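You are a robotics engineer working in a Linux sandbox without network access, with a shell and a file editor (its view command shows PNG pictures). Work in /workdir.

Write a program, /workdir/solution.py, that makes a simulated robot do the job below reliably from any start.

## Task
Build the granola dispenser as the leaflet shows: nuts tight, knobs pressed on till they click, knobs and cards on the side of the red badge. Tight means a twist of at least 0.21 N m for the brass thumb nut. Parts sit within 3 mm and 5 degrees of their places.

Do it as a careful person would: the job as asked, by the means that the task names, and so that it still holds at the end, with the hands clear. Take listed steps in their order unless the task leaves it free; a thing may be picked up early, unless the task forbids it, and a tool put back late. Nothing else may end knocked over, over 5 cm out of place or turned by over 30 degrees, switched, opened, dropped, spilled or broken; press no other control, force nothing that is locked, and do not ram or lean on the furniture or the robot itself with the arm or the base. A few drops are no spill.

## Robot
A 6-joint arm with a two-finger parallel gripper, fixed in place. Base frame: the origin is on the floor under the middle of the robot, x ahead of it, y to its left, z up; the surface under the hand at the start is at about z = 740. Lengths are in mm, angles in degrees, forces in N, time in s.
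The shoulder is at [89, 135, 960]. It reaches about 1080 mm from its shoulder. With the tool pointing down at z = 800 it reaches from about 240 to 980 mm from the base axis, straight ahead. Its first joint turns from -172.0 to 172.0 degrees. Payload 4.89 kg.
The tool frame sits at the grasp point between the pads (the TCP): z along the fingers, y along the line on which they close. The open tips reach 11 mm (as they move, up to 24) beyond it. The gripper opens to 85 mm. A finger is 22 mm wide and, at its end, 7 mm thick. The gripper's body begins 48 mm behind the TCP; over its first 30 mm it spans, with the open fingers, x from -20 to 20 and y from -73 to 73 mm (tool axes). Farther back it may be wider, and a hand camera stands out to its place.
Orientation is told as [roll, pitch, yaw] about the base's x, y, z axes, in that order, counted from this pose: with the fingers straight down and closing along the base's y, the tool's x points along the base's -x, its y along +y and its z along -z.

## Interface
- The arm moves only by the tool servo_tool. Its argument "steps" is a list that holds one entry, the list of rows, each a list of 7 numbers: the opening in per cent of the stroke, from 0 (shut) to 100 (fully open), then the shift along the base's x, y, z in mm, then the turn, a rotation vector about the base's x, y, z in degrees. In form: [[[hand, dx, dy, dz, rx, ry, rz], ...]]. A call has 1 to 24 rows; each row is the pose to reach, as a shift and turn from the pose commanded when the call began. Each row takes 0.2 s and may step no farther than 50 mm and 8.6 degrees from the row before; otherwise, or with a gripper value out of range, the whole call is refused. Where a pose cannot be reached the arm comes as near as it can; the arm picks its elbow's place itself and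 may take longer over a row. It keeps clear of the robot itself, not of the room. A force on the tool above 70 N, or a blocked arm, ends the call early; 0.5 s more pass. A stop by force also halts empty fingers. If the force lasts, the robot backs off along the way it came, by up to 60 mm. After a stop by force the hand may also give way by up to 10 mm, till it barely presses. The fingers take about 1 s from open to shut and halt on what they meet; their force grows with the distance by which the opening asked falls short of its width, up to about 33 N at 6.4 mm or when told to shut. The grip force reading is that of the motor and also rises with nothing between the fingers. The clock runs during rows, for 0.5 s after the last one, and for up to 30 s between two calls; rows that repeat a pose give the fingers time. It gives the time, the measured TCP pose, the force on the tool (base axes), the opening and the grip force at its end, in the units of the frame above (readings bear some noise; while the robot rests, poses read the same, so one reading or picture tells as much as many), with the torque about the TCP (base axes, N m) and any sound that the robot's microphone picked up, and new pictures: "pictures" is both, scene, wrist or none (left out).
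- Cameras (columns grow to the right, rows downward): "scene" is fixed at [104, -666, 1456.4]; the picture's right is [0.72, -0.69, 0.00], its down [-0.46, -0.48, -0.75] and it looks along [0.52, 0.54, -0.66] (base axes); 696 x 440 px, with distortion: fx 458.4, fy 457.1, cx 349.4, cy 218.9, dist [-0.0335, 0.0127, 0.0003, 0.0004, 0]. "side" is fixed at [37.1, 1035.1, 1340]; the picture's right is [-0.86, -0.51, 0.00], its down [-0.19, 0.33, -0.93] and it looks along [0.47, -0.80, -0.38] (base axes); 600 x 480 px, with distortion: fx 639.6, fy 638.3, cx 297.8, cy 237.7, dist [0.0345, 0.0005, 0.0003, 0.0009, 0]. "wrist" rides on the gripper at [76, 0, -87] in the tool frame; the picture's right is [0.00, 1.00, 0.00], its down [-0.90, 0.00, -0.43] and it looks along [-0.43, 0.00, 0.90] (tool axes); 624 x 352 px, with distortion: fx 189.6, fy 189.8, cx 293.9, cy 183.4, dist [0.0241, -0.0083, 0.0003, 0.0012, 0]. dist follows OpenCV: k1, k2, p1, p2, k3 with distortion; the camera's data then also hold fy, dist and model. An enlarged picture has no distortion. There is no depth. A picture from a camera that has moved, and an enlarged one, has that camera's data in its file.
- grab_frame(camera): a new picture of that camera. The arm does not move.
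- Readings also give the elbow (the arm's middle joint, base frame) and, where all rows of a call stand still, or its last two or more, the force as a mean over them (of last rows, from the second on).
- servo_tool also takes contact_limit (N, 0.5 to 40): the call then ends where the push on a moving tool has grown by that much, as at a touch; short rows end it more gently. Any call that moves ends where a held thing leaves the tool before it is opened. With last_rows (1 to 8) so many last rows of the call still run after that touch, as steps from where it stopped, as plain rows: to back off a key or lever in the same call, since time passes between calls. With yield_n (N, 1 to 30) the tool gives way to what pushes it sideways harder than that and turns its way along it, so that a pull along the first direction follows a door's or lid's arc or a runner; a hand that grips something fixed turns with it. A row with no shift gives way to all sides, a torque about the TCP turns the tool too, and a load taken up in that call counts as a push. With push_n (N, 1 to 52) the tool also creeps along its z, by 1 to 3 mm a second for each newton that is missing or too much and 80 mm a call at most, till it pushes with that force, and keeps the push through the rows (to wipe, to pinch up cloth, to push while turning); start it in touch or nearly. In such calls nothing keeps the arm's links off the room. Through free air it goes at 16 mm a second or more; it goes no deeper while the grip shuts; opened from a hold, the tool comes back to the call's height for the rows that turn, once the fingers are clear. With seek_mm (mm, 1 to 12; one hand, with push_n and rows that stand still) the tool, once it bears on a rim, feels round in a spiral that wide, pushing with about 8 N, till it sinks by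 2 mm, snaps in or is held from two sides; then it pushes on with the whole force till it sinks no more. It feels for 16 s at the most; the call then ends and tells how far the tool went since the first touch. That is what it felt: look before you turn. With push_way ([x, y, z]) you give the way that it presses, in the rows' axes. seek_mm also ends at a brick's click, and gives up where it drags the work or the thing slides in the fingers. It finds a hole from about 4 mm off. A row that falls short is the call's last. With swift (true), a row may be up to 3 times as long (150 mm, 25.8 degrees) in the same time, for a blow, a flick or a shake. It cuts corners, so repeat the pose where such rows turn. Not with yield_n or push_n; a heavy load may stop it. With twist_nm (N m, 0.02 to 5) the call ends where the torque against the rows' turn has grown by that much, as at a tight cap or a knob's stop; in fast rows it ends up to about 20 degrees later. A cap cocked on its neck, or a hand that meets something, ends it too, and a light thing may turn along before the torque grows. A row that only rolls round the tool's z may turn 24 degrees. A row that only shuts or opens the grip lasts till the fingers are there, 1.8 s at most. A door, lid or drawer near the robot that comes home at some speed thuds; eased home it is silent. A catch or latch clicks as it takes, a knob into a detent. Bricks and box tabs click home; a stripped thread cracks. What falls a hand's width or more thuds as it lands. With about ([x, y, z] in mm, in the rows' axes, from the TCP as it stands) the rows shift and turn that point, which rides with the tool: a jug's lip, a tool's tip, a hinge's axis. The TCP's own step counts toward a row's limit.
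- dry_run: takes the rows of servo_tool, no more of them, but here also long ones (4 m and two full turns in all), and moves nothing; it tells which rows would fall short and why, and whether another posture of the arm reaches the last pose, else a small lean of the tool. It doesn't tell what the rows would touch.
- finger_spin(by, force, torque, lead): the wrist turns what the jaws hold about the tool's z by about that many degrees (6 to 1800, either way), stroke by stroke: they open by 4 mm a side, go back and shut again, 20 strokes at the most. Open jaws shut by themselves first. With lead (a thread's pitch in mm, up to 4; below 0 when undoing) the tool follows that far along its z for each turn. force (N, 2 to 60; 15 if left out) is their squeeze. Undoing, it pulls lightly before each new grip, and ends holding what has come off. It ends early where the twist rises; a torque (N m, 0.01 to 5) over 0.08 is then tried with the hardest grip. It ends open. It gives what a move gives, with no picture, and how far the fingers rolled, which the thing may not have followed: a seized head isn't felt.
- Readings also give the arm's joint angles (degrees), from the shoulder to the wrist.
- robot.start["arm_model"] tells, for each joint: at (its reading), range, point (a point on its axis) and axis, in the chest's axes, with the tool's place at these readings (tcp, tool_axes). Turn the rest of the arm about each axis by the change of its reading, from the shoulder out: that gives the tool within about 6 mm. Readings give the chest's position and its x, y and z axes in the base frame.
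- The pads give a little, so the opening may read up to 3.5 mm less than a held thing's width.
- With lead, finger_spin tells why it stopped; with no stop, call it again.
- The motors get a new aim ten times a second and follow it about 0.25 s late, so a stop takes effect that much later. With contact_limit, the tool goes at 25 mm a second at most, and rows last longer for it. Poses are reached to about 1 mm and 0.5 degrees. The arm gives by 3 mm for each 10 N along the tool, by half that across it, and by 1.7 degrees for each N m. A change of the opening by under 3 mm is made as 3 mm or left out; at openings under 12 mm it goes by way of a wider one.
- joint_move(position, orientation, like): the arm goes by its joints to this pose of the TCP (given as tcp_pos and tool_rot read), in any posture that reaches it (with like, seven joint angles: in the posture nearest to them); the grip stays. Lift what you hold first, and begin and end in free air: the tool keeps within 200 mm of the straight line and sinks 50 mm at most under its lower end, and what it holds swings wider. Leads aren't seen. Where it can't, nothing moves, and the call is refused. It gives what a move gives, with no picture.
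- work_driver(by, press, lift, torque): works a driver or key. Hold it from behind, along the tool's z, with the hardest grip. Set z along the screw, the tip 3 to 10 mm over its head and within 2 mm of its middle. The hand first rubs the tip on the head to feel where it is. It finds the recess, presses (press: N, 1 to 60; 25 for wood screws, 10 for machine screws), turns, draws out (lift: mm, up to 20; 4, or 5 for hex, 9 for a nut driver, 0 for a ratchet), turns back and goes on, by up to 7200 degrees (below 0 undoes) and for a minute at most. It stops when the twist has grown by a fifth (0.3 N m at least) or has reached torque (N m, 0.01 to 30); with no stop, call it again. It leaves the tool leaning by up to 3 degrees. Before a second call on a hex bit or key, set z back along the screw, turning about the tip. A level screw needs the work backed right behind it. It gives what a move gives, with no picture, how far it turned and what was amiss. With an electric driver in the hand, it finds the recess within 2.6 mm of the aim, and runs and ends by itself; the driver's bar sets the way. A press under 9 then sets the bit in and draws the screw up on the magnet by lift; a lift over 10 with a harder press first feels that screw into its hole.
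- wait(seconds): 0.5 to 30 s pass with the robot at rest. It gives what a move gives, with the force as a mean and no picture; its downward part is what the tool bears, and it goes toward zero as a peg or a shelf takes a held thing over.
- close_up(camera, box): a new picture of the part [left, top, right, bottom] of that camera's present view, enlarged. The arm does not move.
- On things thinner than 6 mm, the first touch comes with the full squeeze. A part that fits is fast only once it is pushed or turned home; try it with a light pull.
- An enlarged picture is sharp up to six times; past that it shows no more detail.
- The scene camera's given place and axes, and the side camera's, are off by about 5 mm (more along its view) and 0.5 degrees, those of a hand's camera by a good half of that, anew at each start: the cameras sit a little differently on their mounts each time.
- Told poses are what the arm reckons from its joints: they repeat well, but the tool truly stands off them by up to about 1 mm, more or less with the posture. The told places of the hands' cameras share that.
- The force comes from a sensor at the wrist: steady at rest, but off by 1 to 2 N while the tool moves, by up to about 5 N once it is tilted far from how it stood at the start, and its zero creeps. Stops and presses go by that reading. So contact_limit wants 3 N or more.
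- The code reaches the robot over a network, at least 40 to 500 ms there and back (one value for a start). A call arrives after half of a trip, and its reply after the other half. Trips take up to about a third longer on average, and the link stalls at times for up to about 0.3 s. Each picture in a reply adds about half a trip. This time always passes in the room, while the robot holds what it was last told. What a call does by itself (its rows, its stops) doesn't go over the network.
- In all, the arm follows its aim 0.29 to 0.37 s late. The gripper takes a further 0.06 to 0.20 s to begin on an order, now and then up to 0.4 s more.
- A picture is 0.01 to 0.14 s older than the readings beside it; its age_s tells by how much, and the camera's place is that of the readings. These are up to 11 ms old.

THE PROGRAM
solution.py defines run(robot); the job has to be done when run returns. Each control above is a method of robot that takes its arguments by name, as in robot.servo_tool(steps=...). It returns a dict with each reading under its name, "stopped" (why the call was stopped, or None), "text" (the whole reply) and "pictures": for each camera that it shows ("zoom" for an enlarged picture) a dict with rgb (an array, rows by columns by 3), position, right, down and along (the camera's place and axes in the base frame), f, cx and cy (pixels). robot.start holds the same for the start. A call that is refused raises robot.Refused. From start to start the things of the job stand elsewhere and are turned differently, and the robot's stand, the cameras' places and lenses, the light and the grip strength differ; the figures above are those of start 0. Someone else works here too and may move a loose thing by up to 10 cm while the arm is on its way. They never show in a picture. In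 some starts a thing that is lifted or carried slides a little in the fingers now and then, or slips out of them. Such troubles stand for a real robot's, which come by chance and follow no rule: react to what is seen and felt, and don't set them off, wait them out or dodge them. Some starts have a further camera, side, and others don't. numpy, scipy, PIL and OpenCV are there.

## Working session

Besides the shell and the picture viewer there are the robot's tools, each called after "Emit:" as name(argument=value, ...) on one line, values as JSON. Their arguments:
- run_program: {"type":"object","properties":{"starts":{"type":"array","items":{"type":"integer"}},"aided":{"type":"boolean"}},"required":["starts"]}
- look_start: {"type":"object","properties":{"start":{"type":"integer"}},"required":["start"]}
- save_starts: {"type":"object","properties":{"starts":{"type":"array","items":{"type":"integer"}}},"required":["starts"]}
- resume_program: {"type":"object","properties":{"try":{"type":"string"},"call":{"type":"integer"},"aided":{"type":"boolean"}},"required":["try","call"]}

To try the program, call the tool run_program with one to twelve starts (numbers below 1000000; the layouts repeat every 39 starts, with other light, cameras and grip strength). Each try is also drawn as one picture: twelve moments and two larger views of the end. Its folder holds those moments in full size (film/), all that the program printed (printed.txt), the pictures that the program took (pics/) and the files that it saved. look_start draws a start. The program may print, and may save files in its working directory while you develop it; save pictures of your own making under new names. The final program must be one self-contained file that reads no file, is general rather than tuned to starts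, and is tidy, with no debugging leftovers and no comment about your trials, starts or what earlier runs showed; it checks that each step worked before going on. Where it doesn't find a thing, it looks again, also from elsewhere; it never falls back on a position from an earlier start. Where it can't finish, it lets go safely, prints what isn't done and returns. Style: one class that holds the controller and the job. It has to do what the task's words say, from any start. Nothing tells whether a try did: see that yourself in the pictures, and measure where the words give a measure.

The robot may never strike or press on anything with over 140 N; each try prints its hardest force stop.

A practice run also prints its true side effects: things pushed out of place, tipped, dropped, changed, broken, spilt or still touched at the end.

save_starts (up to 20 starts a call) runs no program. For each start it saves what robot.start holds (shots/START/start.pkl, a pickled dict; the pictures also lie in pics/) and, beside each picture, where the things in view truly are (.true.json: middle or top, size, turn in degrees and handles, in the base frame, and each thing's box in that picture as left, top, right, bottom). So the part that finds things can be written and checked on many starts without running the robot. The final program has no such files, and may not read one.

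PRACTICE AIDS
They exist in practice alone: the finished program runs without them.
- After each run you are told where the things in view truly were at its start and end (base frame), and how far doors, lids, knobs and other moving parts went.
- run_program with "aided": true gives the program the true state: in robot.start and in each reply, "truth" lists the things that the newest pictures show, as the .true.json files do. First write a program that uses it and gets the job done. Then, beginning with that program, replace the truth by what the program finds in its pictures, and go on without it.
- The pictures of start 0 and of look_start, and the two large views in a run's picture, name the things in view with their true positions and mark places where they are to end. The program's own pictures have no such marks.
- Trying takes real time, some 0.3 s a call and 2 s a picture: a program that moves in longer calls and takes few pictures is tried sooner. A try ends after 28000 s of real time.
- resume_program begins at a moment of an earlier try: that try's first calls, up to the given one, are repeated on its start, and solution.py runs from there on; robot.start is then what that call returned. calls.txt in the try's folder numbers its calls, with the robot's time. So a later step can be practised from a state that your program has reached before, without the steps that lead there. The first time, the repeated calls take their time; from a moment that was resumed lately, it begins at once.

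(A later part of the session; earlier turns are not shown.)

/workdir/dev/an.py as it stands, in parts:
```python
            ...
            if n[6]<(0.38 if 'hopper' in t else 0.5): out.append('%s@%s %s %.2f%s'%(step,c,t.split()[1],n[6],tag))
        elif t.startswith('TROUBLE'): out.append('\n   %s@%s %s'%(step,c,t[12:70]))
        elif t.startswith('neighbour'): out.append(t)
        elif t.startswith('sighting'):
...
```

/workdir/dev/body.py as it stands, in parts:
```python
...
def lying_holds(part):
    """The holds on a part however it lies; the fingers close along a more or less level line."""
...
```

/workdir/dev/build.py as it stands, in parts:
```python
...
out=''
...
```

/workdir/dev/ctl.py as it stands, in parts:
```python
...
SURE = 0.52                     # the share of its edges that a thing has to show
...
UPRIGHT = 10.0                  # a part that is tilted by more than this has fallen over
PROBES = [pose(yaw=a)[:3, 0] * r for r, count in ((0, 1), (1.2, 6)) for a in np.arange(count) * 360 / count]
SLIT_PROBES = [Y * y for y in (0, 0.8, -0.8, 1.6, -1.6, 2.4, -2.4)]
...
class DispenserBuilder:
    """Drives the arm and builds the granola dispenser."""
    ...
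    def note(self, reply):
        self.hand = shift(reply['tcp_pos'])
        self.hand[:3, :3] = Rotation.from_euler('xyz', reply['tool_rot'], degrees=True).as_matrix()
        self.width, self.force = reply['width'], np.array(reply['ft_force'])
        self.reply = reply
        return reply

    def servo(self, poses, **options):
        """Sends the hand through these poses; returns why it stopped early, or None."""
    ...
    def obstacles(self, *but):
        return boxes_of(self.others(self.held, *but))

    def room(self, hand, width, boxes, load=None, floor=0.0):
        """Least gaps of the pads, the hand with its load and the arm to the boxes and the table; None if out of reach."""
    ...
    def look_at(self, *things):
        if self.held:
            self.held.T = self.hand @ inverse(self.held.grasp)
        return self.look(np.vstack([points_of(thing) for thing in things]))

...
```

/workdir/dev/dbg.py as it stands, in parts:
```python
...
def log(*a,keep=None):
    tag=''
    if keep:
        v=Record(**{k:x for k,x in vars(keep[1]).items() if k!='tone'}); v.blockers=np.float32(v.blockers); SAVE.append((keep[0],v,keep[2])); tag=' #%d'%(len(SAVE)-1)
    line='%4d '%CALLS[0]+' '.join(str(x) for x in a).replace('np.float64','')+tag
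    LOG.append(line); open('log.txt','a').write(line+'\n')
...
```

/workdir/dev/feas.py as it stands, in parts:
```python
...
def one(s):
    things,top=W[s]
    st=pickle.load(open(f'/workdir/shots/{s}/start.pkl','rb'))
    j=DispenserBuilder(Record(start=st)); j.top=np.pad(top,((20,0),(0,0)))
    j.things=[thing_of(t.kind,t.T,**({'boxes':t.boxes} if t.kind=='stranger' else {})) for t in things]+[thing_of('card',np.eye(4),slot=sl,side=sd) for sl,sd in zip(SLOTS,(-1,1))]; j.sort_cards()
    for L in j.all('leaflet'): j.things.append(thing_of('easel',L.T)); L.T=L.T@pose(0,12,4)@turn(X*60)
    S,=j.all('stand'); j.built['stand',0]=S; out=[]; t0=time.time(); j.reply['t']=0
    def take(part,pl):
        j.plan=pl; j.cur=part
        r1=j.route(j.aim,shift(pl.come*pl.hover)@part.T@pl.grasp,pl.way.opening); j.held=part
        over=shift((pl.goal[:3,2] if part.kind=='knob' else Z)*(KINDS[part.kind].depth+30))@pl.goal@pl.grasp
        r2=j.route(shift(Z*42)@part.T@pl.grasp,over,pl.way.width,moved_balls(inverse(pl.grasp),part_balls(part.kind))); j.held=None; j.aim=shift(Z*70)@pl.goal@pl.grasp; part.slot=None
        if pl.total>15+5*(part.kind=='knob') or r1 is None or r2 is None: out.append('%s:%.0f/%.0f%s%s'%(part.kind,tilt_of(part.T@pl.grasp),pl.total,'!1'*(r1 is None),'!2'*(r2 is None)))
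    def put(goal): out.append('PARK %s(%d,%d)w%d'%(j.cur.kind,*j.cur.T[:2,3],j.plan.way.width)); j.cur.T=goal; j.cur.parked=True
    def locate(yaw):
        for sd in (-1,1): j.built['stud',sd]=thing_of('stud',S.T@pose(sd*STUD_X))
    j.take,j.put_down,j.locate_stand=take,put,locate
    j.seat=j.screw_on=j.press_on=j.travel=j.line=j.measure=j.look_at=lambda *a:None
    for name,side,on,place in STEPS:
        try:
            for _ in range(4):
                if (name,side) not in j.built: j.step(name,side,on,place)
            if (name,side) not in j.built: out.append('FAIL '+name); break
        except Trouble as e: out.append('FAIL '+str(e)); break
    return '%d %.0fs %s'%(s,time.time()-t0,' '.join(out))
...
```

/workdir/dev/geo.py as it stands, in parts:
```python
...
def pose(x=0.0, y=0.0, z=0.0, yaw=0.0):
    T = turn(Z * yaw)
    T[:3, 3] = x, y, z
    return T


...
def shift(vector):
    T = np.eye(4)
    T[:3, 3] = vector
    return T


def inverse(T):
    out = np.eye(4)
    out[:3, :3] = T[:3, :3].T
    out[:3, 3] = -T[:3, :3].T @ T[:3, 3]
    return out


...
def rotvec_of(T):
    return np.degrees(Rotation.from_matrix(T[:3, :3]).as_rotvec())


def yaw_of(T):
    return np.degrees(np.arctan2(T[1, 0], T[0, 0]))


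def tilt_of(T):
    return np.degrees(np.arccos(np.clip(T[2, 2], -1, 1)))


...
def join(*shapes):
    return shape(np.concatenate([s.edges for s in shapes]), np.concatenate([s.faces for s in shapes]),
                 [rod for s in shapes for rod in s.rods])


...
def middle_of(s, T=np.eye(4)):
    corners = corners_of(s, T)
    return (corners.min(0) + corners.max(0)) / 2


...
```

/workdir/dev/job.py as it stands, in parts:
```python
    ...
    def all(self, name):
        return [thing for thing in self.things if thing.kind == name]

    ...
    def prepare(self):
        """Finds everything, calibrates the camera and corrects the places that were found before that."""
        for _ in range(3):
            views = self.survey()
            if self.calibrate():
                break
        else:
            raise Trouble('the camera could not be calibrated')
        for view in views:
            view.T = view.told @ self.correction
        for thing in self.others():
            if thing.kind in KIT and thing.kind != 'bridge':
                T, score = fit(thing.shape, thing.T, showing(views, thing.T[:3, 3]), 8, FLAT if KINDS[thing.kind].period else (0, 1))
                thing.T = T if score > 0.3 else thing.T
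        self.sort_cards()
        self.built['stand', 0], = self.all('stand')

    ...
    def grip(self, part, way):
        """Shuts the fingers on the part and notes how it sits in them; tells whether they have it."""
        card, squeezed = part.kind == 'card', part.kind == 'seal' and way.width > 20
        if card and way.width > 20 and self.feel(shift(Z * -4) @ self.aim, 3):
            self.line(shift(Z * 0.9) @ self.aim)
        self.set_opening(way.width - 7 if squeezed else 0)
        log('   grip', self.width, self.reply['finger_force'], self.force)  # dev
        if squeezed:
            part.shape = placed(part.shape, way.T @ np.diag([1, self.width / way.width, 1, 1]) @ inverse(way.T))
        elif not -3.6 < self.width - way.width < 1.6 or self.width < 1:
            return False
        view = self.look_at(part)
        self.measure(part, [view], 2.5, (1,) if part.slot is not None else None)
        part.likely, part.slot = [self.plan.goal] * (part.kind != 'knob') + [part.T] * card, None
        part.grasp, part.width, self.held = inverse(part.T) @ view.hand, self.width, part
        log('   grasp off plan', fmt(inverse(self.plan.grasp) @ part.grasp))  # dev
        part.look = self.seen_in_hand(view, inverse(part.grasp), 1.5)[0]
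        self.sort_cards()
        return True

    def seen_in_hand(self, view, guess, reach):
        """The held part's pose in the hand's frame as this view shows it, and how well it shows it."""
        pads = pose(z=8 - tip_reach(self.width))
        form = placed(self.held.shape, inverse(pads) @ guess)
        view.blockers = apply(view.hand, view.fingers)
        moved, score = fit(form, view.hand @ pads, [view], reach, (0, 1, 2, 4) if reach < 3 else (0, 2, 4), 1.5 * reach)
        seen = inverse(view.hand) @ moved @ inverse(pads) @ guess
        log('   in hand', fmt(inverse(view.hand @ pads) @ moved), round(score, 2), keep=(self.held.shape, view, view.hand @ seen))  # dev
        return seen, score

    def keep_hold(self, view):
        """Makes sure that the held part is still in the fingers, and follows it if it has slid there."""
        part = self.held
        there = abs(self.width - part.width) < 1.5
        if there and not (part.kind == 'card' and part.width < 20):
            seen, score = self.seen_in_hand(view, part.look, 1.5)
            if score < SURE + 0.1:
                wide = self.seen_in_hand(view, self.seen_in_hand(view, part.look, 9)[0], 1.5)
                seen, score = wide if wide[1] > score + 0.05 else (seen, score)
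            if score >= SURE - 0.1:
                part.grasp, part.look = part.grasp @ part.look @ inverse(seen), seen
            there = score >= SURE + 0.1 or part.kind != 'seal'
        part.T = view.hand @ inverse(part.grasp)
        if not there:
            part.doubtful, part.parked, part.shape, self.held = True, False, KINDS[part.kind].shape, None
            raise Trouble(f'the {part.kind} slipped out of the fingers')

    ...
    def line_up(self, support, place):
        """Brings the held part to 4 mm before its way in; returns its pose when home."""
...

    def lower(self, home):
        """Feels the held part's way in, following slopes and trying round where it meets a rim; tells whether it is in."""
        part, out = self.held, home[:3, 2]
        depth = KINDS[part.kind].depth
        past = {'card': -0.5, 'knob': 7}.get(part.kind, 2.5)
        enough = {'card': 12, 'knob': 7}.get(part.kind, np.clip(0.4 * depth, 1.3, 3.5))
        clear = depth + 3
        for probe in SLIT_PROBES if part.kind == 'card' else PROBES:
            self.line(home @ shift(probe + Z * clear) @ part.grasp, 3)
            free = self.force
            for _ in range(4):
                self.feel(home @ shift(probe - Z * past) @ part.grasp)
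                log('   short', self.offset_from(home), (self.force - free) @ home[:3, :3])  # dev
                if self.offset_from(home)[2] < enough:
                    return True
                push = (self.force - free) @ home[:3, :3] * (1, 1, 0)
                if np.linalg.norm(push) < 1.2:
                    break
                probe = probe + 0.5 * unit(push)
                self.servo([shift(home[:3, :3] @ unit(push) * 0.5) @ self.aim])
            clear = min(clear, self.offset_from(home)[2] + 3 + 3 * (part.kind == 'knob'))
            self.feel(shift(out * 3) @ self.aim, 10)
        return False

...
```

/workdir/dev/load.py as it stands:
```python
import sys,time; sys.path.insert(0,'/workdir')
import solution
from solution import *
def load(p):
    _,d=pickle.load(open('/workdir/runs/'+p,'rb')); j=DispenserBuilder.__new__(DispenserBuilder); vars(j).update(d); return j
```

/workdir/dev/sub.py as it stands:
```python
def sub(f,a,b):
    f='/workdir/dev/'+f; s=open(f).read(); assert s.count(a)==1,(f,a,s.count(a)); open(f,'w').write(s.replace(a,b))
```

```bash
cd /workdir/dev && python3 - <<'E'
from sub import sub
sub('job.py',"part.look = self.seen_in_hand(view, inverse(part.grasp), 1.5)[0]","part.look, part.clarity = self.seen_in_hand(view, inverse(part.grasp))")
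sub('job.py','''    def seen_in_hand(self, view, guess, reach):''','''    def seen_in_hand(self, view, guess, reach=1.5, free=(0, 1, 2, 4, 5)):''')
sub('job.py',"reach, (0, 1, 2, 4) if reach < 3 else (0, 2, 4), 1.5 * reach)","reach, free, 1.5 * reach)")
sub('job.py','''            seen, score = self.seen_in_hand(view, part.look, 1.5)
            if score < SURE + 0.1:
                wide = self.seen_in_hand(view, self.seen_in_hand(view, part.look, 9)[0], 1.5)
                seen, score = wide if wide[1] > score + 0.05 else (seen, score)
''','''            seen, score = self.seen_in_hand(view, part.look)
            for free in ((0, 2, 4), (0, 2, 5)):
                if score < max(SURE, part.clarity - 0.08):
                    wide = self.seen_in_hand(view, self.seen_in_hand(view, part.look, 9, free)[0])
                    seen, score = wide if wide[1] > score + 0.05 else (seen, score)
''')
sub('job.py','''    def lower(self, home):''','''    def lower(self, home, spread):''')
sub('job.py','''        for probe in SLIT_PROBES if part.kind == 'card' else PROBES:''','''        for probe in SLIT_PROBES if part.kind == 'card' else spread * PROBES:''')
sub('job.py','''        for _ in range(3):
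            home = self.line_up(support, place)
            if self.lower(home):''','''        for spread in (1.2, 2.4, 1.6):
            home = self.line_up(support, place)
            if self.lower(home, spread):''')
sub('ctl.py',"PROBES = [pose(yaw=a)[:3, 0] * r for r, count in ((0, 1), (1.2, 6)) for a in np.arange(count) * 360 / count]","PROBES = np.array([0 * X] + [pose(yaw=yaw)[:3, 0] for yaw in range(0, 360, 60)])")
E
cat >> dbg.py <<'E'
if os.path.exists('/workdir/dev/DROP'):
    import random
    _travel,_glide=DispenserBuilder.travel,DispenserBuilder.glide
    DROP=eval(open('/workdir/dev/DROP').read())
    def travel(s,goal,opening=None):
        p=s.held; s.dropping=False
        if p and not getattr(p,'tested',0):
            p.tested=1; random.seed(int(abs(p.T[:3,3].sum()*1000))+DROP.get('seed',0)); s.dropping=random.random()<DROP.get(p.kind,0)
        _travel(s,goal,opening)
    def glide(s,poses):
        if not getattr(s,'dropping',0): return _glide(s,poses)
        s.dropping=False; k=random.randint(min(2,len(poses)-1),len(poses)-1); rows=[]
        poses=(poses+poses[-1:]*3)[:k+3]
        if len(poses)>24: s.servo(poses[:-24]); poses=poses[-24:]
        for i,T in enumerate(poses): rows.append([min(100,s.plan.way.opening/0.85) if i>=len(poses)-3 else s.opening/0.85,*(T[:3,3]-s.aim[:3,3]),*rotvec_of(T@inverse(s.aim))])
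        s.note(s.robot.servo_tool(steps=[np.round(rows,3).tolist()],pictures='none')); s.aim=s.hand.copy(); s.opening=s.plan.way.opening
        log('DROPPED',s.held.kind,(s.hand@inverse(s.held.grasp))[:3,3]); s.note(s.robot.wait(seconds=0.5)); s.keep_hold(s.look_at(s.held))
    DispenserBuilder.travel,DispenserBuilder.glide=travel,glide
E
python3 - <<'E'
from sub import sub
sub('an.py',"        elif t.startswith('neighbour')","        elif t.startswith('DROPPED'): out.append('\\n   DROP %s(%s)'%(t.split()[1],','.join('%.0f'%x for x in n)))\n        elif t.startswith('neighbour')")
sub('an.py',"elif t.startswith('TROUBLE'): out.append(","elif t.startswith('TROUBLE') and not (out and 'DROP' in out[-1]): out.append(")
E
echo "dict(nut=.25,chute=.4,housing=.4,wheel=.4,knob=.25,seal=.4,hopper=.4,card=.4,lid=.4)" > DROP; sh mk.sh; OMP_NUM_THREADS=1 python3 feas.py 2>&1 | tail -14
```

```text
0 0s FAIL the catcher is not seen in its place
1 0s FAIL the catcher is not seen in its place
2 0s FAIL the catcher is not seen in its place
3 0s FAIL the catcher is not seen in its place
4 0s FAIL the catcher is not seen in its place
5 0s FAIL the catcher is not seen in its place
6 0s FAIL the catcher is not seen in its place
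7 0s FAIL the catcher is not seen in its place
8 0s FAIL the catcher is not seen in its place
9 0s FAIL the catcher is not seen in its place
11 0s FAIL the catcher is not seen in its place
17 0s FAIL the catcher is not seen in its place
```

```bash
cd /workdir/dev && sed -i 's/j.measure=j.look_at=lambda \*a:None/j.measure=j.look_at=lambda *a:True/' feas.py && OMP_NUM_THREADS=1 python3 feas.py 2>&1 | tail -14 | cut -c1-200
```

```text
0 5s chute:35/26
1 4s chute:25/17
2 4s lid:35/18
3 5s seal:0/19 PARK seal(818,-247)w58
4 6s PARK nut(930,298)w28 housing:25/19 seal:25/18
5 4s 
6 4s 
7 4s housing:35/20
8 5s 
9 6s knob:15/43 PARK knob(997,-168)w34
11 6s PARK nut(874,-354)w28 knob:30/32 PARK knob(893,-472)w34
17 7s nut:15/20 PARK nut(676,-554)w28
```

Emit:
run_program(starts=[0,2,3,4,8,9])

```text
start 0: the program ran to its end; ended at 1297 s after 481 calls; force stops 0; side effects: none; picture: runs/033_start0/film.png
truly, at the start (base frame, mm): crumb catcher middle [520.0, -50.0, 748.0], turned -90.0 degrees; wooden bridge middle [608.0, -49.0, 745.0], turned -91.0 degrees; dispenser chute middle [696.0, 134.0, 758.0], turned -77.0 degrees; wheel housing middle [660.0, 225.0, 770.0], turned -88.0 degrees; hopper seal middle [686.0, 373.0, 747.0], turned 106.0 degrees; clear hopper middle [804.0, 166.0, 792.0], turned -88.0 degrees; hopper lid middle [818.0, 301.0, 754.0], turned -91.0 degrees; paddle wheel middle [546.0, 141.0, 759.0], turned -79.0 degrees; orange granola card middle [601.0, -365.0, 771.0], turned -87.0 degrees; dispenser chute middle [666.0, -236.0, 758.0], turned -126.0 degrees; wheel housing middle [936.0, -423.0, 770.0], turned -177.0 degrees; hopper seal middle [532.0, -344.0, 747.0], turned 78.0 degrees; clear hopper middle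 [798.0, -277.0, 792.0], turned -58.0 degrees; hopper lid middle [745.0, -430.0, 754.0], turned -98.0 degrees; paddle wheel middle [537.0, -230.0, 759.0], turned -98.0 degrees; teal muesli card middle [645.0, -363.0, 771.0], turned -87.0 degrees
truly, at the end (base frame, mm): crumb catcher middle [744.0, -50.0, 759.0], turned -90.0 degrees; wooden bridge middle [745.0, -50.0, 843.0], turned -90.0 degrees; dispenser chute middle [745.0, 2.0, 844.0], turned 179.0 degrees; wheel housing middle [745.0, 2.0, 885.0], turned -91.0 degrees; hopper seal middle [686.0, 373.0, 747.0], turned 106.0 degrees; clear hopper middle [673.0, 197.0, 792.0], turned 45.0 degrees; hopper lid middle [818.0, 301.0, 754.0], turned -91.0 degrees; paddle wheel middle [666.0, -8.0, 759.0], turned 174.0 degrees; orange granola card middle [601.0, -365.0, 771.0], turned -87.0 degrees; dispenser chute middle [744.0, -102.0, 844.0], turned 89.0 degrees; wheel housing middle [743.0, -102.0, 885.0], turned 89.0 degrees; hopper seal middle [532.0, -344.0, 747.0], turned 78.0 degrees; clear hopper middle [798.0, -277.0, 792.0], turned -58.0 degrees; hopper lid middle [745.0, -430.0, 754.0], turned -98.0 degrees; paddle wheel middle [537.0, -230.0, 759.0], turned -98.0 degrees; teal muesli card middle [645.0, -363.0, 771.0], turned -87.0 degrees
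While fitting the nut: the nut slipped out of the fingers.
While fitting the wheel: the wheel slipped out of the fingers.
While fitting the wheel: the hopper could not be picked up.
Stopped: the wheel could not be fitted.
Not done: left wheel, right wheel, left knob, right knob, left seal, right seal, left hopper, right hopper, left card, right card, left lid, right lid.

start 2: the program ran to its end; ended at 1895 s after 660 calls; force stops 0; side effects: none; picture: runs/033_start2/film.png
truly, at the start (base frame, mm): crumb catcher middle [571.0, -143.0, 748.0], turned 88.0 degrees; wooden bridge middle [663.0, -124.0, 745.0], turned -87.0 degrees; dispenser chute middle [732.0, 137.0, 758.0], turned -109.0 degrees; wheel housing middle [685.0, 231.0, 770.0], turned -71.0 degrees; hopper seal middle [668.0, 322.0, 747.0], turned -153.0 degrees; clear hopper middle [863.0, 159.0, 792.0], turned -18.0 degrees; hopper lid middle [855.0, 315.0, 754.0], turned -42.0 degrees; paddle wheel middle [579.0, 68.0, 759.0], turned -110.0 degrees; orange granola card middle [544.0, -453.0, 771.0], turned -74.0 degrees; dispenser chute middle [959.0, -133.0, 758.0], turned -138.0 degrees; wheel housing middle [697.0, -315.0, 770.0], turned -68.0 degrees; hopper seal middle [709.0, -545.0, 747.0], turned -116.0 degrees; clear hopper middle [822.0, -315.0, 792.0], turned -90.0 degrees; hopper lid middle [1002.0, -398.0, 754.0], turned -1.0 degrees; paddle wheel middle [585.0, -305.0, 759.0], turned -83.0 degrees; teal muesli card middle [586.0, -441.0, 771.0], turned -74.0 degrees
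truly, at the end (base frame, mm): crumb catcher middle [794.0, -100.0, 759.0], turned 89.0 degrees; wooden bridge middle [794.0, -101.0, 843.0], turned -90.0 degrees; dispenser chute middle [795.0, -50.0, 844.0], turned 180.0 degrees; wheel housing middle [796.0, -51.0, 885.0], turned 90.0 degrees; hopper seal middle [795.0, -51.0, 917.0], turned 180.0 degrees; clear hopper middle [835.0, 87.0, 786.0], turned -157.0 degrees; hopper lid middle [855.0, 315.0, 754.0], turned -42.0 degrees; paddle wheel middle [784.0, -50.0, 888.0], turned -91.0 degrees; orange granola card middle [544.0, -453.0, 771.0], turned -74.0 degrees; dispenser chute middle [793.0, -154.0, 844.0], turned 90.0 degrees; wheel housing middle [793.0, -154.0, 885.0], turned 90.0 degrees; hopper seal middle [793.0, -155.0, 917.0], turned -90.0 degrees; clear hopper middle [824.0, -316.0, 792.0], turned -85.0 degrees; hopper lid middle [739.0, 207.0, 754.0], turned -62.0 degrees; paddle wheel middle [784.0, -154.0, 888.0], turned -91.0 degrees; teal muesli card middle [586.0, -441.0, 771.0], turned -74.0 degrees
While fitting the nut: the nut could not be picked up.
While fitting the housing: the housing slipped out of the fingers.
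While fitting the housing: the housing slipped out of the fingers.
While fitting the knob: the knob slipped out of the fingers.
While fitting the hopper: the hopper slipped out of the fingers.
While fitting the hopper: the lid slipped out of the fingers.
While fitting the hopper: the hopper is out of reach.
While fitting the hopper: the hopper is out of reach.
While fitting the hopper: the hopper is out of reach.
While fitting the hopper: the hopper is out of reach.
While fitting the hopper: the hopper is out of reach.
While fitting the hopper: the hopper is out of reach.
While fitting the hopper: the hopper is out of reach.
Stopped: the hopper could not be fitted.
Not done: left hopper, right hopper, left card, right card, left lid, right lid.

start 3: the program ran to its end; ended at 1922 s after 748 calls; force stops 0; side effects: none; picture: runs/033_start3/film.png
truly, at the start (base frame, mm): crumb catcher middle [621.0, -51.0, 748.0], turned -91.0 degrees; wooden bridge middle [721.0, -38.0, 745.0], turned -95.0 degrees; dispenser chute middle [736.0, 184.0, 758.0], turned -61.0 degrees; wheel housing middle [787.0, 279.0, 770.0], turned 179.0 degrees; hopper seal middle [761.0, 368.0, 747.0], turned -128.0 degrees; clear hopper middle [863.0, 158.0, 792.0], turned -94.0 degrees; hopper lid middle [890.0, 306.0, 754.0], turned -74.0 degrees; paddle wheel middle [620.0, 153.0, 759.0], turned -69.0 degrees; orange granola card middle [610.0, -440.0, 771.0], turned -125.0 degrees; dispenser chute middle [980.0, -152.0, 758.0], turned -8.0 degrees; wheel housing middle [768.0, -492.0, 770.0], turned -87.0 degrees; hopper seal middle [817.0, -248.0, 747.0], turned -40.0 degrees; clear hopper middle [782.0, -366.0, 792.0], turned -11.0 degrees; hopper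 lid middle [969.0, -375.0, 754.0], turned 59.0 degrees; paddle wheel middle [634.0, -213.0, 759.0], turned -88.0 degrees; teal muesli card middle [646.0, -465.0, 771.0], turned -125.0 degrees
truly, at the end (base frame, mm): crumb catcher middle [846.0, -51.0, 759.0], turned -90.0 degrees; wooden bridge middle [846.0, -50.0, 843.0], turned -90.0 degrees; dispenser chute middle [845.0, 2.0, 844.0], turned 180.0 degrees; wheel housing middle [844.0, 2.0, 885.0], turned 89.0 degrees; hopper seal middle [844.0, 2.0, 917.0], turned 180.0 degrees; clear hopper middle [841.0, -102.0, 964.0], turned -91.0 degrees; hopper lid middle [844.0, 2.0, 1023.0], turned -91.0 degrees; paddle wheel middle [835.0, 1.0, 888.0], turned -91.0 degrees; orange granola card middle [795.0, 2.0, 1014.0], turned 89.0 degrees; dispenser chute middle [845.0, -102.0, 844.0], turned 89.0 degrees; wheel housing middle [845.0, -102.0, 885.0], turned -91.0 degrees; hopper seal middle [845.0, -102.0, 917.0], turned -91.0 degrees; clear hopper middle [840.0, 2.0, 964.0], turned -91.0 degrees; hopper lid middle [846.0, -103.0, 1023.0], turned 89.0 degrees; paddle wheel middle [834.0, -103.0, 888.0], turned -91.0 degrees; teal muesli card middle [797.0, -100.0, 1014.0], turned -90.0 degrees
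While fitting the housing: the housing slipped out of the fingers.
While fitting the card: the card slipped out of the fingers.
While fitting the card: the card slipped out of the fingers.
While fitting the lid: the lid slipped out of the fingers.
While fitting the lid: the lid slipped out of the fingers.
The dispenser is built.

start 4: the program ran to its end; ended at 1091 s after 340 calls; force stops 0; side effects: none; picture: runs/033_start4/film.png
truly, at the start (base frame, mm): crumb catcher middle [630.0, -185.0, 748.0], turned -91.0 degrees; wooden bridge middle [721.0, -155.0, 745.0], turned -91.0 degrees; dispenser chute middle [723.0, 23.0, 758.0], turned -103.0 degrees; wheel housing middle [614.0, 172.0, 770.0], turned 100.0 degrees; hopper seal middle [708.0, 258.0, 747.0], turned -150.0 degrees; clear hopper middle [886.0, 44.0, 792.0], turned -92.0 degrees; hopper lid middle [899.0, 203.0, 754.0], turned -103.0 degrees; paddle wheel middle [622.0, 46.0, 759.0], turned -80.0 degrees; orange granola card middle [633.0, -528.0, 771.0], turned -91.0 degrees; dispenser chute middle [640.0, -438.0, 758.0], turned -177.0 degrees; wheel housing middle [1002.0, -224.0, 770.0], turned 127.0 degrees; hopper seal middle [749.0, -695.0, 747.0], turned -85.0 degrees; clear hopper middle [866.0, -393.0, 792.0], turned -108.0 degrees; hopper lid middle [841.0, -570.0, 754.0], turned 88.0 degrees; paddle wheel middle [648.0, -344.0, 759.0], turned -103.0 degrees; teal muesli card middle [677.0, -529.0, 771.0], turned -91.0 degrees
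truly, at the end (base frame, mm): crumb catcher middle [846.0, -150.0, 759.0], turned -90.0 degrees; wooden bridge middle [846.0, -149.0, 843.0], turned -90.0 degrees; dispenser chute middle [846.0, -97.0, 844.0], turned 90.0 degrees; wheel housing middle [614.0, 172.0, 770.0], turned 100.0 degrees; hopper seal middle [708.0, 258.0, 747.0], turned -150.0 degrees; clear hopper middle [886.0, 44.0, 792.0], turned -92.0 degrees; hopper lid middle [899.0, 203.0, 754.0], turned -103.0 degrees; paddle wheel middle [622.0, 46.0, 759.0], turned -80.0 degrees; orange granola card middle [633.0, -528.0, 771.0], turned -91.0 degrees; dispenser chute middle [783.0, -304.0, 758.0], turned 174.0 degrees; wheel housing middle [1002.0, -224.0, 770.0], turned 127.0 degrees; hopper seal middle [749.0, -695.0, 747.0], turned -85.0 degrees; clear hopper middle [866.0, -393.0, 792.0], turned -108.0 degrees; hopper lid middle [841.0, -570.0, 754.0], turned 88.0 degrees; paddle wheel middle [648.0, -344.0, 759.0], turned -103.0 degrees; teal muesli card middle [677.0, -529.0, 771.0], turned -91.0 degrees
While fitting the nut: the nut slipped out of the fingers.
While fitting the chute: the chute slipped out of the fingers.
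While fitting the chute: the chute slipped out of the fingers.
While fitting the chute: no clear way for the arm.
While fitting the chute: no clear way for the arm.
While fitting the chute: no clear way for the arm.
While fitting the chute: no clear way for the arm.
While fitting the chute: no clear way for the arm.
While fitting the chute: no clear way for the arm.
While fitting the chute: no clear way for the arm.
While fitting the chute: no clear way for the arm.
Stopped: the chute could not be fitted.
Not done: right chute, left housing, right housing, left wheel, right wheel, left knob, right knob, left seal, right seal, left hopper, right hopper, left card, right card, left lid, right lid.

start 8: the program ran to its end; ended at 1421 s after 646 calls; force stops 0; side effects: none; picture: runs/033_start8/film.png
truly, at the start (base frame, mm): crumb catcher middle [556.0, -145.0, 748.0], turned -87.0 degrees; wooden bridge middle [668.0, -102.0, 745.0], turned -83.0 degrees; dispenser chute middle [729.0, 84.0, 758.0], turned -98.0 degrees; wheel housing middle [672.0, 198.0, 770.0], turned 2.0 degrees; hopper seal middle [689.0, 306.0, 747.0], turned 83.0 degrees; clear hopper middle [840.0, 147.0, 792.0], turned -71.0 degrees; hopper lid middle [812.0, 276.0, 754.0], turned -98.0 degrees; paddle wheel middle [607.0, 119.0, 759.0], turned -82.0 degrees; orange granola card middle [633.0, -502.0, 771.0], turned -52.0 degrees; dispenser chute middle [942.0, -164.0, 758.0], turned 91.0 degrees; wheel housing middle [753.0, -354.0, 770.0], turned -90.0 degrees; hopper seal middle [613.0, -609.0, 747.0], turned -103.0 degrees; clear hopper middle [902.0, -341.0, 792.0], turned -28.0 degrees; hopper lid middle [913.0, -510.0, 754.0], turned -53.0 degrees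; paddle wheel middle [625.0, -310.0, 759.0], turned -94.0 degrees; teal muesli card middle [668.0, -475.0, 771.0], turned -52.0 degrees
truly, at the end (base frame, mm): crumb catcher middle [796.0, -100.0, 759.0], turned -90.0 degrees; wooden bridge middle [796.0, -100.0, 843.0], turned -90.0 degrees; dispenser chute middle [764.0, 60.0, 758.0], turned -114.0 degrees; wheel housing middle [672.0, 198.0, 770.0], turned 2.0 degrees; hopper seal middle [689.0, 306.0, 747.0], turned 83.0 degrees; clear hopper middle [840.0, 147.0, 792.0], turned -71.0 degrees; hopper lid middle [812.0, 276.0, 754.0], turned -98.0 degrees; paddle wheel middle [607.0, 119.0, 759.0], turned -82.0 degrees; orange granola card middle [633.0, -502.0, 771.0], turned -52.0 degrees; dispenser chute middle [942.0, -164.0, 758.0], turned 91.0 degrees; wheel housing middle [753.0, -354.0, 770.0], turned -90.0 degrees; hopper seal middle [613.0, -609.0, 747.0], turned -103.0 degrees; clear hopper middle [902.0, -341.0, 792.0], turned -28.0 degrees; hopper lid middle [913.0, -510.0, 754.0], turned -53.0 degrees; paddle wheel middle [625.0, -310.0, 759.0], turned -94.0 degrees; teal muesli card middle [668.0, -475.0, 771.0], turned -52.0 degrees
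While fitting the bridge: the bridge slipped out of the fingers.
While fitting the bridge: the bridge slipped out of the fingers.
While fitting the nut: the nut could not be picked up.
While fitting the nut: the nut slipped out of the fingers.
While fitting the nut: the nut is not to be found.
While fitting the nut: the nut is not to be found.
While fitting the nut: the nut is not to be found.
While fitting the nut: the nut is not to be found.
While fitting the nut: the nut is not to be found.
While fitting the nut: the nut is not to be found.
While fitting the nut: the nut is not to be found.
Stopped: the nut could not be fitted.
Not done: left nut, right nut, left chute, right chute, left housing, right housing, left wheel, right wheel, left knob, right knob, left seal, right seal, left hopper, right hopper, left card, right card, left lid, right lid.

start 9: the program ran to its end; ended at 1971 s after 757 calls; force stops 0; side effects: gd wheel1 on the floor; picture: runs/033_start9/film.png
truly, at the start (base frame, mm): crumb catcher middle [598.0, -2.0, 748.0], turned -89.0 degrees; wooden bridge middle [711.0, -1.0, 745.0], turned -90.0 degrees; dispenser chute middle [743.0, 188.0, 758.0], turned 9.0 degrees; wheel housing middle [756.0, 309.0, 770.0], turned -91.0 degrees; hopper seal middle [679.0, 374.0, 747.0], turned -91.0 degrees; clear hopper middle [897.0, 240.0, 792.0], turned 35.0 degrees; hopper lid middle [880.0, 412.0, 754.0], turned 27.0 degrees; paddle wheel middle [644.0, 189.0, 759.0], turned -89.0 degrees; orange granola card middle [678.0, -297.0, 771.0], turned -95.0 degrees; dispenser chute middle [742.0, -528.0, 758.0], turned 168.0 degrees; wheel housing middle [747.0, -202.0, 770.0], turned -108.0 degrees; hopper seal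 middle [825.0, -317.0, 747.0], turned -91.0 degrees; clear hopper middle [875.0, -200.0, 792.0], turned -85.0 degrees; hopper lid middle [855.0, -416.0, 754.0], turned -82.0 degrees; paddle wheel middle [644.0, -212.0, 759.0], turned -75.0 degrees; teal muesli card middle [722.0, -301.0, 771.0], turned -95.0 degrees
truly, at the end (base frame, mm): crumb catcher middle [846.0, -1.0, 759.0], turned -90.0 degrees; wooden bridge middle [845.0, -1.0, 843.0], turned -90.0 degrees; dispenser chute middle [845.0, 51.0, 844.0], turned -91.0 degrees; wheel housing middle [845.0, 51.0, 885.0], turned -91.0 degrees; hopper seal middle [679.0, 374.0, 747.0], turned -91.0 degrees; clear hopper middle [897.0, 240.0, 792.0], turned 35.0 degrees; hopper lid middle [880.0, 412.0, 754.0], turned 27.0 degrees; paddle wheel middle [835.0, 50.0, 888.0], turned -91.0 degrees; orange granola card middle [678.0, -297.0, 771.0], turned -95.0 degrees; dispenser chute middle [844.0, -53.0, 844.0], turned 89.0 degrees; wheel housing middle [844.0, -53.0, 885.0], turned -91.0 degrees; hopper seal middle [825.0, -317.0, 747.0], turned -91.0 degrees; clear hopper middle [875.0, -200.0, 792.0], turned -85.0 degrees; hopper lid middle [855.0, -416.0, 754.0], turned -82.0 degrees; paddle wheel middle [1999.0, 13.0, 19.0], turned -56.0 degrees; teal muesli card middle [722.0, -301.0, 771.0], turned -95.0 degrees
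While fitting the wheel: the wheel slipped out of the fingers.
While fitting the wheel: the wheel is not to be found.
While fitting the wheel: the wheel is not to be found.
While fitting the wheel: the wheel is not to be found.
While fitting the wheel: the wheel is not to be found.
While fitting the wheel: the wheel is not to be found.
While fitting the wheel: the wheel is not to be found.
While fitting the wheel: the wheel is not to be found.
While fitting the wheel: the wheel is not to be found.
Stopped: the wheel could not be fitted.
Not done: right wheel, left knob, right knob, left seal, right seal, left hopper, right hopper, left card, right card, left lid, right lid.
```

```bash
cd /workdir/dev && python3 an.py 033 1000
```

```text
033_start0 calls 477 Not done: left wheel, right wheel, left  | 
   DROP nut(617,356,863); s280@141 nut(612,363,750)t1 0.67/0.95/7.5; s30@149 nut(612,363,749)t3 0.78/0.97/13.7#22; @197 take chute 35>35 t0 c26; 
   DROP wheel(686,65,936); neighbour hopper 0.42; s280@316 wheel(668,-8,758)t61 0.49/0.79/7.3; s30@324 wheel(667,-8,759)t0 0.67/0.79/17.1#77; @324 take hopper 0>0 t0 c0; @344 take hopper 0>0 t0 c0; @362 take hopper 0>0 t0 c0; @380 take hopper 0>0 t0 c0; 
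   wheel-1@387 hopper could not be picked up; s280@399 hopper(672,197,792)t0 0.44/0.60/32.3; s30@407 hopper(673,197,793)t0 0.52/0.64/50.1#95; @407 take hopper 0>0 t0 c1; @425 take hopper 0>0 t0 c2; @444 take hopper 0>0 t0 c1; @462 take hopper 0>0 t0 c1
033_start2 calls 659 Not done: left hopper, right hopper, lef | bridge0 probes6; nut-1@135 nut 0.22#19; 
   nut-1@137 nut could not be picked up; s280@149 nut(603,355,748)t3 0.46/0.78/2.9; s30@157 nut(602,356,748)t2 0.80/0.95/14.0#20; 
   DROP housing(839,-50,891); s30@288 housing(788,-80,884)t102 0.25/0.17/-0.5#59; s280@288 housing(924,102,769)t0 0.55/0.99/18.0; s30@297 housing(924,102,770)t0 0.70/0.98/31.0#60; 
   DROP housing(749,-254,885); neighbour hopper 0.4; s280@345 housing(754,-489,771)t90 0.57/0.98/15.9; s30@353 housing(752,-489,768)t90 0.66/0.99/23.8#75; @353 take housing 45>45 t0 c11; @373 take housing 0>0 t0 c1; 
   DROP knob(682,47,884); neighbour hopper 0.45; s280@469 knob(761,56,750)t1 0.50/0.91/6.5; s30@478 knob(760,57,750)t1 0.79/1.00/19.5#114; 
   DROP hopper(799,-74,953); s30@613 hopper(787,-52,979)t137 0.13/0.13/-6.8#157; s280@613 hopper(829,-312,793)t0 0.43/0.54/11.9; s30@623 hopper(825,-316,792)t0 0.51/0.77/12.9#158; @623 take lid 30>30 t0 c15; 
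   DROP lid(707,166,949); s30@659 lid(739,207,755)t0 0.86/0.98/42.4#163; 
   hopp
033_start3 calls 747 The dispenser is built. | 
   DROP housing(839,-175,889); neighbour seal 0.42; neighbour hopper 0.07; s30@268 hopper(802,-396,792)t121 0.15/0.87/-19.0#60; s280@268 hopper(853,-402,791)t0 0.54/0.97/44.1; s30@277 hopper(852,-404,792)t0 0.58/0.53/61.9#61; s280@277 housing(825,-236,786)t0 0.67/0.98/24.5; s30@286 housing(825,-236,786)t0 0.76/1.00/36.5#62; 
   DROP card(760,-116,1014); s280@521 card(705,-175,740)t90 0.81/0.90/11.8; s30@530 card(706,-175,741)t91 0.84/0.90/14.4#161; @530 take card 0>89 t0 c19; card-1@549 hopper 0.32#167; 
   DROP card(737,-269,988); s280@585 card(740,-329,740)t89 0.79/0.86/8.0; s30@593 card(741,-328,741)t91 0.87/0.87/15.4#174; @593 take card 0>91 t0 c18; card1 probes5; 
   DROP lid(874,119,1035); s280@656 lid(856,173,754)t0 0.78/0.99/34.2; s30@665 lid(856,174,754)t0 0.82/1.00/37.3#191; 
   DROP lid(948,-364,968); s280@715 lid(944,-361,753)t0 0.75/0.99/30.1; s30@725 lid(944,-360,754)t0 0.81/0.99/38.7#204
033_start4 calls 336 Not done: right chute, left housing, rig | @146 take nut 15>15 t0 c7; 
   DROP nut(754,8,870); s280@173 nut(788,64,747)t2 0.62/0.96/6.5; s30@181 nut(788,64,748)t2 0.80/0.95/13.4#29; 
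   DROP chute(845,-143,878); s30@241 chute(845,-136,866)t17 0.41/0.62/7.8#41; s280@241 chute(850,-141,782)t105 0.07/0.46/-0.3; s130@241 chute(845,-142,867)t1 0.57/0.62/15.6; s30@250 chute(845,-142,866)t0 0.78/0.57/30.9#42; 
   DROP chute(823,-265,902); neighbour hopper 0.41; s30@306 chute(819,-185,842)t76 0.19/0.25/-2.3#59; s280@306 chute(782,-304,757)t1 0.49/1.00/13.9; s30@315 chute(783,-304,758)t0 0.76/1.00/39.2#60; 
   chute1@327 lear way for the arm; 
   chute1@328 lear way for the arm; 
   chute1@329 lear way for the arm; 
   chute1@330 lear way for the arm; 
   chute1@331 lear way for the arm; 
   chute1@332 lear way for the arm; 
   chute1@333 lear way for the arm; 
   chute1@334 lear way for the arm
033_start8 calls 645 Not done: left nut, right nut, left chut | 
   bridge0@107 bridge slipped out of the fingers; s280@119 bridge(668,-102,744)t1 0.78/0.90/61.9; s30@127 bridge(668,-102,745)t0 0.76/0.86/58.3#15; 
   bridge0@144 bridge slipped out of the fingers; s280@156 bridge(669,-102,744)t1 0.79/0.89/64.3; s30@164 bridge(669,-102,745)t0 0.78/0.88/60.2#22; nut-1@195 nut 0.11#33; 
   nut-1@197 nut could not be picked up; s280@209 nut(570,327,748)t1 0.71/0.80/8.9; s30@217 nut(571,328,748)t2 0.78/0.96/13.6#34; 
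   DROP nut(742,98,879); neighbour chute 0.18; s30@251 chute(760,62,759)t4 0.51/0.85/18.6#39; s280@251 nut(724,70,751)t17 0.39/0.70/1.1; s130@251 nut(735,74,777)t58 0.37/0.26/0.1; s2000@297 nut(724,70,751)t4 0.38/0.69/0.7; 
   nut-1@297 nut is not to be found; s280@309 nut(724,71,751)t25 0.42/0.74/1.9; s130@309 nut(794,-24,843)t83 0.34/0.42/-0.1; s2000@355 nut(724,71,752)t17 0.38/0.77/0.6; 
   nut-1@355 nut is not to be found; s280@367 nut(724,70,750)t21 0.40/0.72/1.6; s130@367 nut(794,-25,883)t101 0.24/0.31/0.8; s2000@413 nut(719,70,750)t83
033_start9 calls 756 Not done: right wheel, left knob, right  | 
   DROP wheel(663,-202,922); s130@304 wheel(666,-275,790)t11 0.17/0.03/-0.3; 
   wheel1@350 wheel is not to be found; s130@362 wheel(664,-278,788)t137 0.17/0.07/-0.3; 
   wheel1@408 wheel is not to be found; s130@420 wheel(696,-280,789)t43 0.18/0.03/-0.3; 
   wheel1@466 wheel is not to be found; s130@478 wheel(683,-292,812)t19 0.21/0.13/-1.2; 
   wheel1@524 wheel is not to be found; 
   wheel1@582 wheel is not to be found; s130@594 wheel(686,-293,794)t59 0.17/0.13/-1.1; 
   wheel1@640 wheel is not to be found; s130@652 wheel(695,-296,788)t139 0.20/0.08/-0.6; 
   wheel1@698 wheel is not to be found; 
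   wheel1@756 wheel is not to be found
```

```bash
cd /workdir/dev && sed 's/  */ /g' /workdir/runs/033_start4/log.txt | awk '$1>=315 && $1<=329' | cut -c1-160; awk '$1>=326' /workdir/runs/033_start4/trace.txt | sed 's/  */ /g' | cut -c1-200 | head -4; cat > t22.py <<'E'
from load import *
j=load('033_start4/ck_chute1.pkl')
print([(t.kind,t.T[:3,3].round(),round(yaw_of(t.T))) for t in j.things if t.built or t.kind in('easel','stranger')])
j=load('033_start0/ck_wheel-1.pkl'); w=[t for t in j.all('wheel') if t.T[1,3]>0][0]
w.T=pose(667,-8,j.table,174)@shift(-middle_of(w.shape)*(1,1,0)); boxes=j.obstacles(w); R=[]
for hold in lying_holds(w):
    pick=w.T@hold.grasp
    rooms=[j.room(shift(hold.come*d)@pick,hold.way.opening,boxes) for d in (0,30,60,hold.hover)]
    if any(r is None for r in rooms): continue
    R.append((np.min(rooms),np.min(rooms,0),hold))
for m,r,hold in sorted(R,key=lambda r:-r[0])[:5]: print(r,round(yaw_of(hold.way.T)),'world',round(tilt_of(w.T@hold.grasp)),(w.T@hold.grasp)[:3,3])
E
OMP_NUM_THREADS=1 python3 t22.py
```

```text
 315 sighting chute 30 range(0, 28, 4) [ 782.85 -304.01 757.79] tilt 0 share 0.76 colour 1.00 merit 39.2
 315 sighting chute 30 range(0, 28, 4) [ 775.08 -298.72 788.93] tilt 77 share 0.29 colour 0.83 merit -0.7
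 315 sighting chute 30 range(0, 28, 4) [ 751.21 -301.97 772.14] tilt 76 share 0.26 colour 0.54 merit -2.8
 315 confirm chute 4 [ 782.99 -304.15 739.58] r[-0.42 -0.01 84.04] #60
 315 TAKE chute [ 782.99 -304.15 739.77] r[ 0. 0. 84.04] lean 0 -> 0 to tilt 0 [ 844.86 -201.53] cost 5.9 width 58 t 1024.2
 318 measure chute moved [0.03 0.57 0. ] r[ 0. 0. -0.02] 0.88 #61
 321 measure chute moved [ 0.32 -0.28 0. ] r[ 0. 0. -0.02] 0.83 #62
 324 grip 58.0 27.8 [-1. 1.4 0.8]
 325 measure chute moved [-0.18 -0.2 0. ] r[ 0. 0. -0.12] 0.81 #63
 325 grasp off plan [0.1 0.2 0.25] r[0.15 0.03 0.27]
 325 in hand [-0.26 0.01 0.38] r[ 0. 0.02 -0.01] 0.82 #64
 327 TROUBLE no clear way for the arm
 328 in hand [ 0.03 -0. -0.03] r[-0. -0.02 0.01] 0.83 #65
 328 TROUBLE no clear way for the arm
 329 in hand [ 0. -0. -0.] r[-0. -0. -0.] 0.83 #66
 329 TROUBLE no clear way for the arm
326 servo_tool {'contact_limit': 15} 6x[ 0. 0. 0. 12. 0. 0. 0.] -> [783.0, -303.9, 795.5] [0.1, 0.1, -95.9] F[-0.1, 1.1, -0.2] M[-0.16, -0.03, 0.03] w58.0 []
327 servo_tool {} 6x[ 0. 0. 0. 30. 0. 0. 0.] -> [783.1, -304.1, 826.0] [0.1, 0.1, -95.9] F[-0.2, 1.5, -0.2] M[-0.24, -0.05, 0.04] w58.0 []
335 servo_tool {'contact_limit': 4.0} 20x[ 0. 0. 0. -40. 0. -0. 0.] -> [783.2, -304.2, 785.0] [0.1, 0.1, -95.9] F[-0.5, 1.7, 0.6] M[-0.23, -0.11, 0.04] w58.0 []
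336 servo_tool {'contact_limit': 4.0} 20x[ 0. 0. 0. -40. 0. -0. 0.] -> [783.2, -304.0, 784.0] [0.1, 0.1, -95.9] F[0.3, 1.2, 1.7] M[-0.16, 0.04, 0.03] w58.0 stopped in row 4: the force on the tool chan
[('bridge', array([ 845., -149.,  838.]), -91), ('catcher', array([ 846., -151.,  751.]), -90), ('chute', array([846., -97., 825.]), -91), ('nut', array([846., -35., 848.]), -90), ('nut', array([ 845., -265.,  848.]), -90), ('easel', array([1005.,   90.,  740.]), -91), ('stranger', array([ 689., -859.,  740.]), 0), ('stranger', array([ 824., -812.,  740.]), 4), ('stranger', array([ 949., -442.,  740.]), 90), ('stranger', array([1025., -861.,  740.]), 46)]
[-3.84 -5.17 17.19] -90 world 60 [672.11  40.66 771.02]
[-5.59 -5.84 17.26] -90 world 60 [671.8   37.64 769.27]
[-5.9  -5.55 15.71] -90 world 60 [672.48  44.14 764.96]
[ 2.23 -6.3  19.18] -90 world 60 [671.75  37.18 777.08]
[-6.35 -5.55 15.78] -90 world 60 [672.16  41.12 763.21]
```

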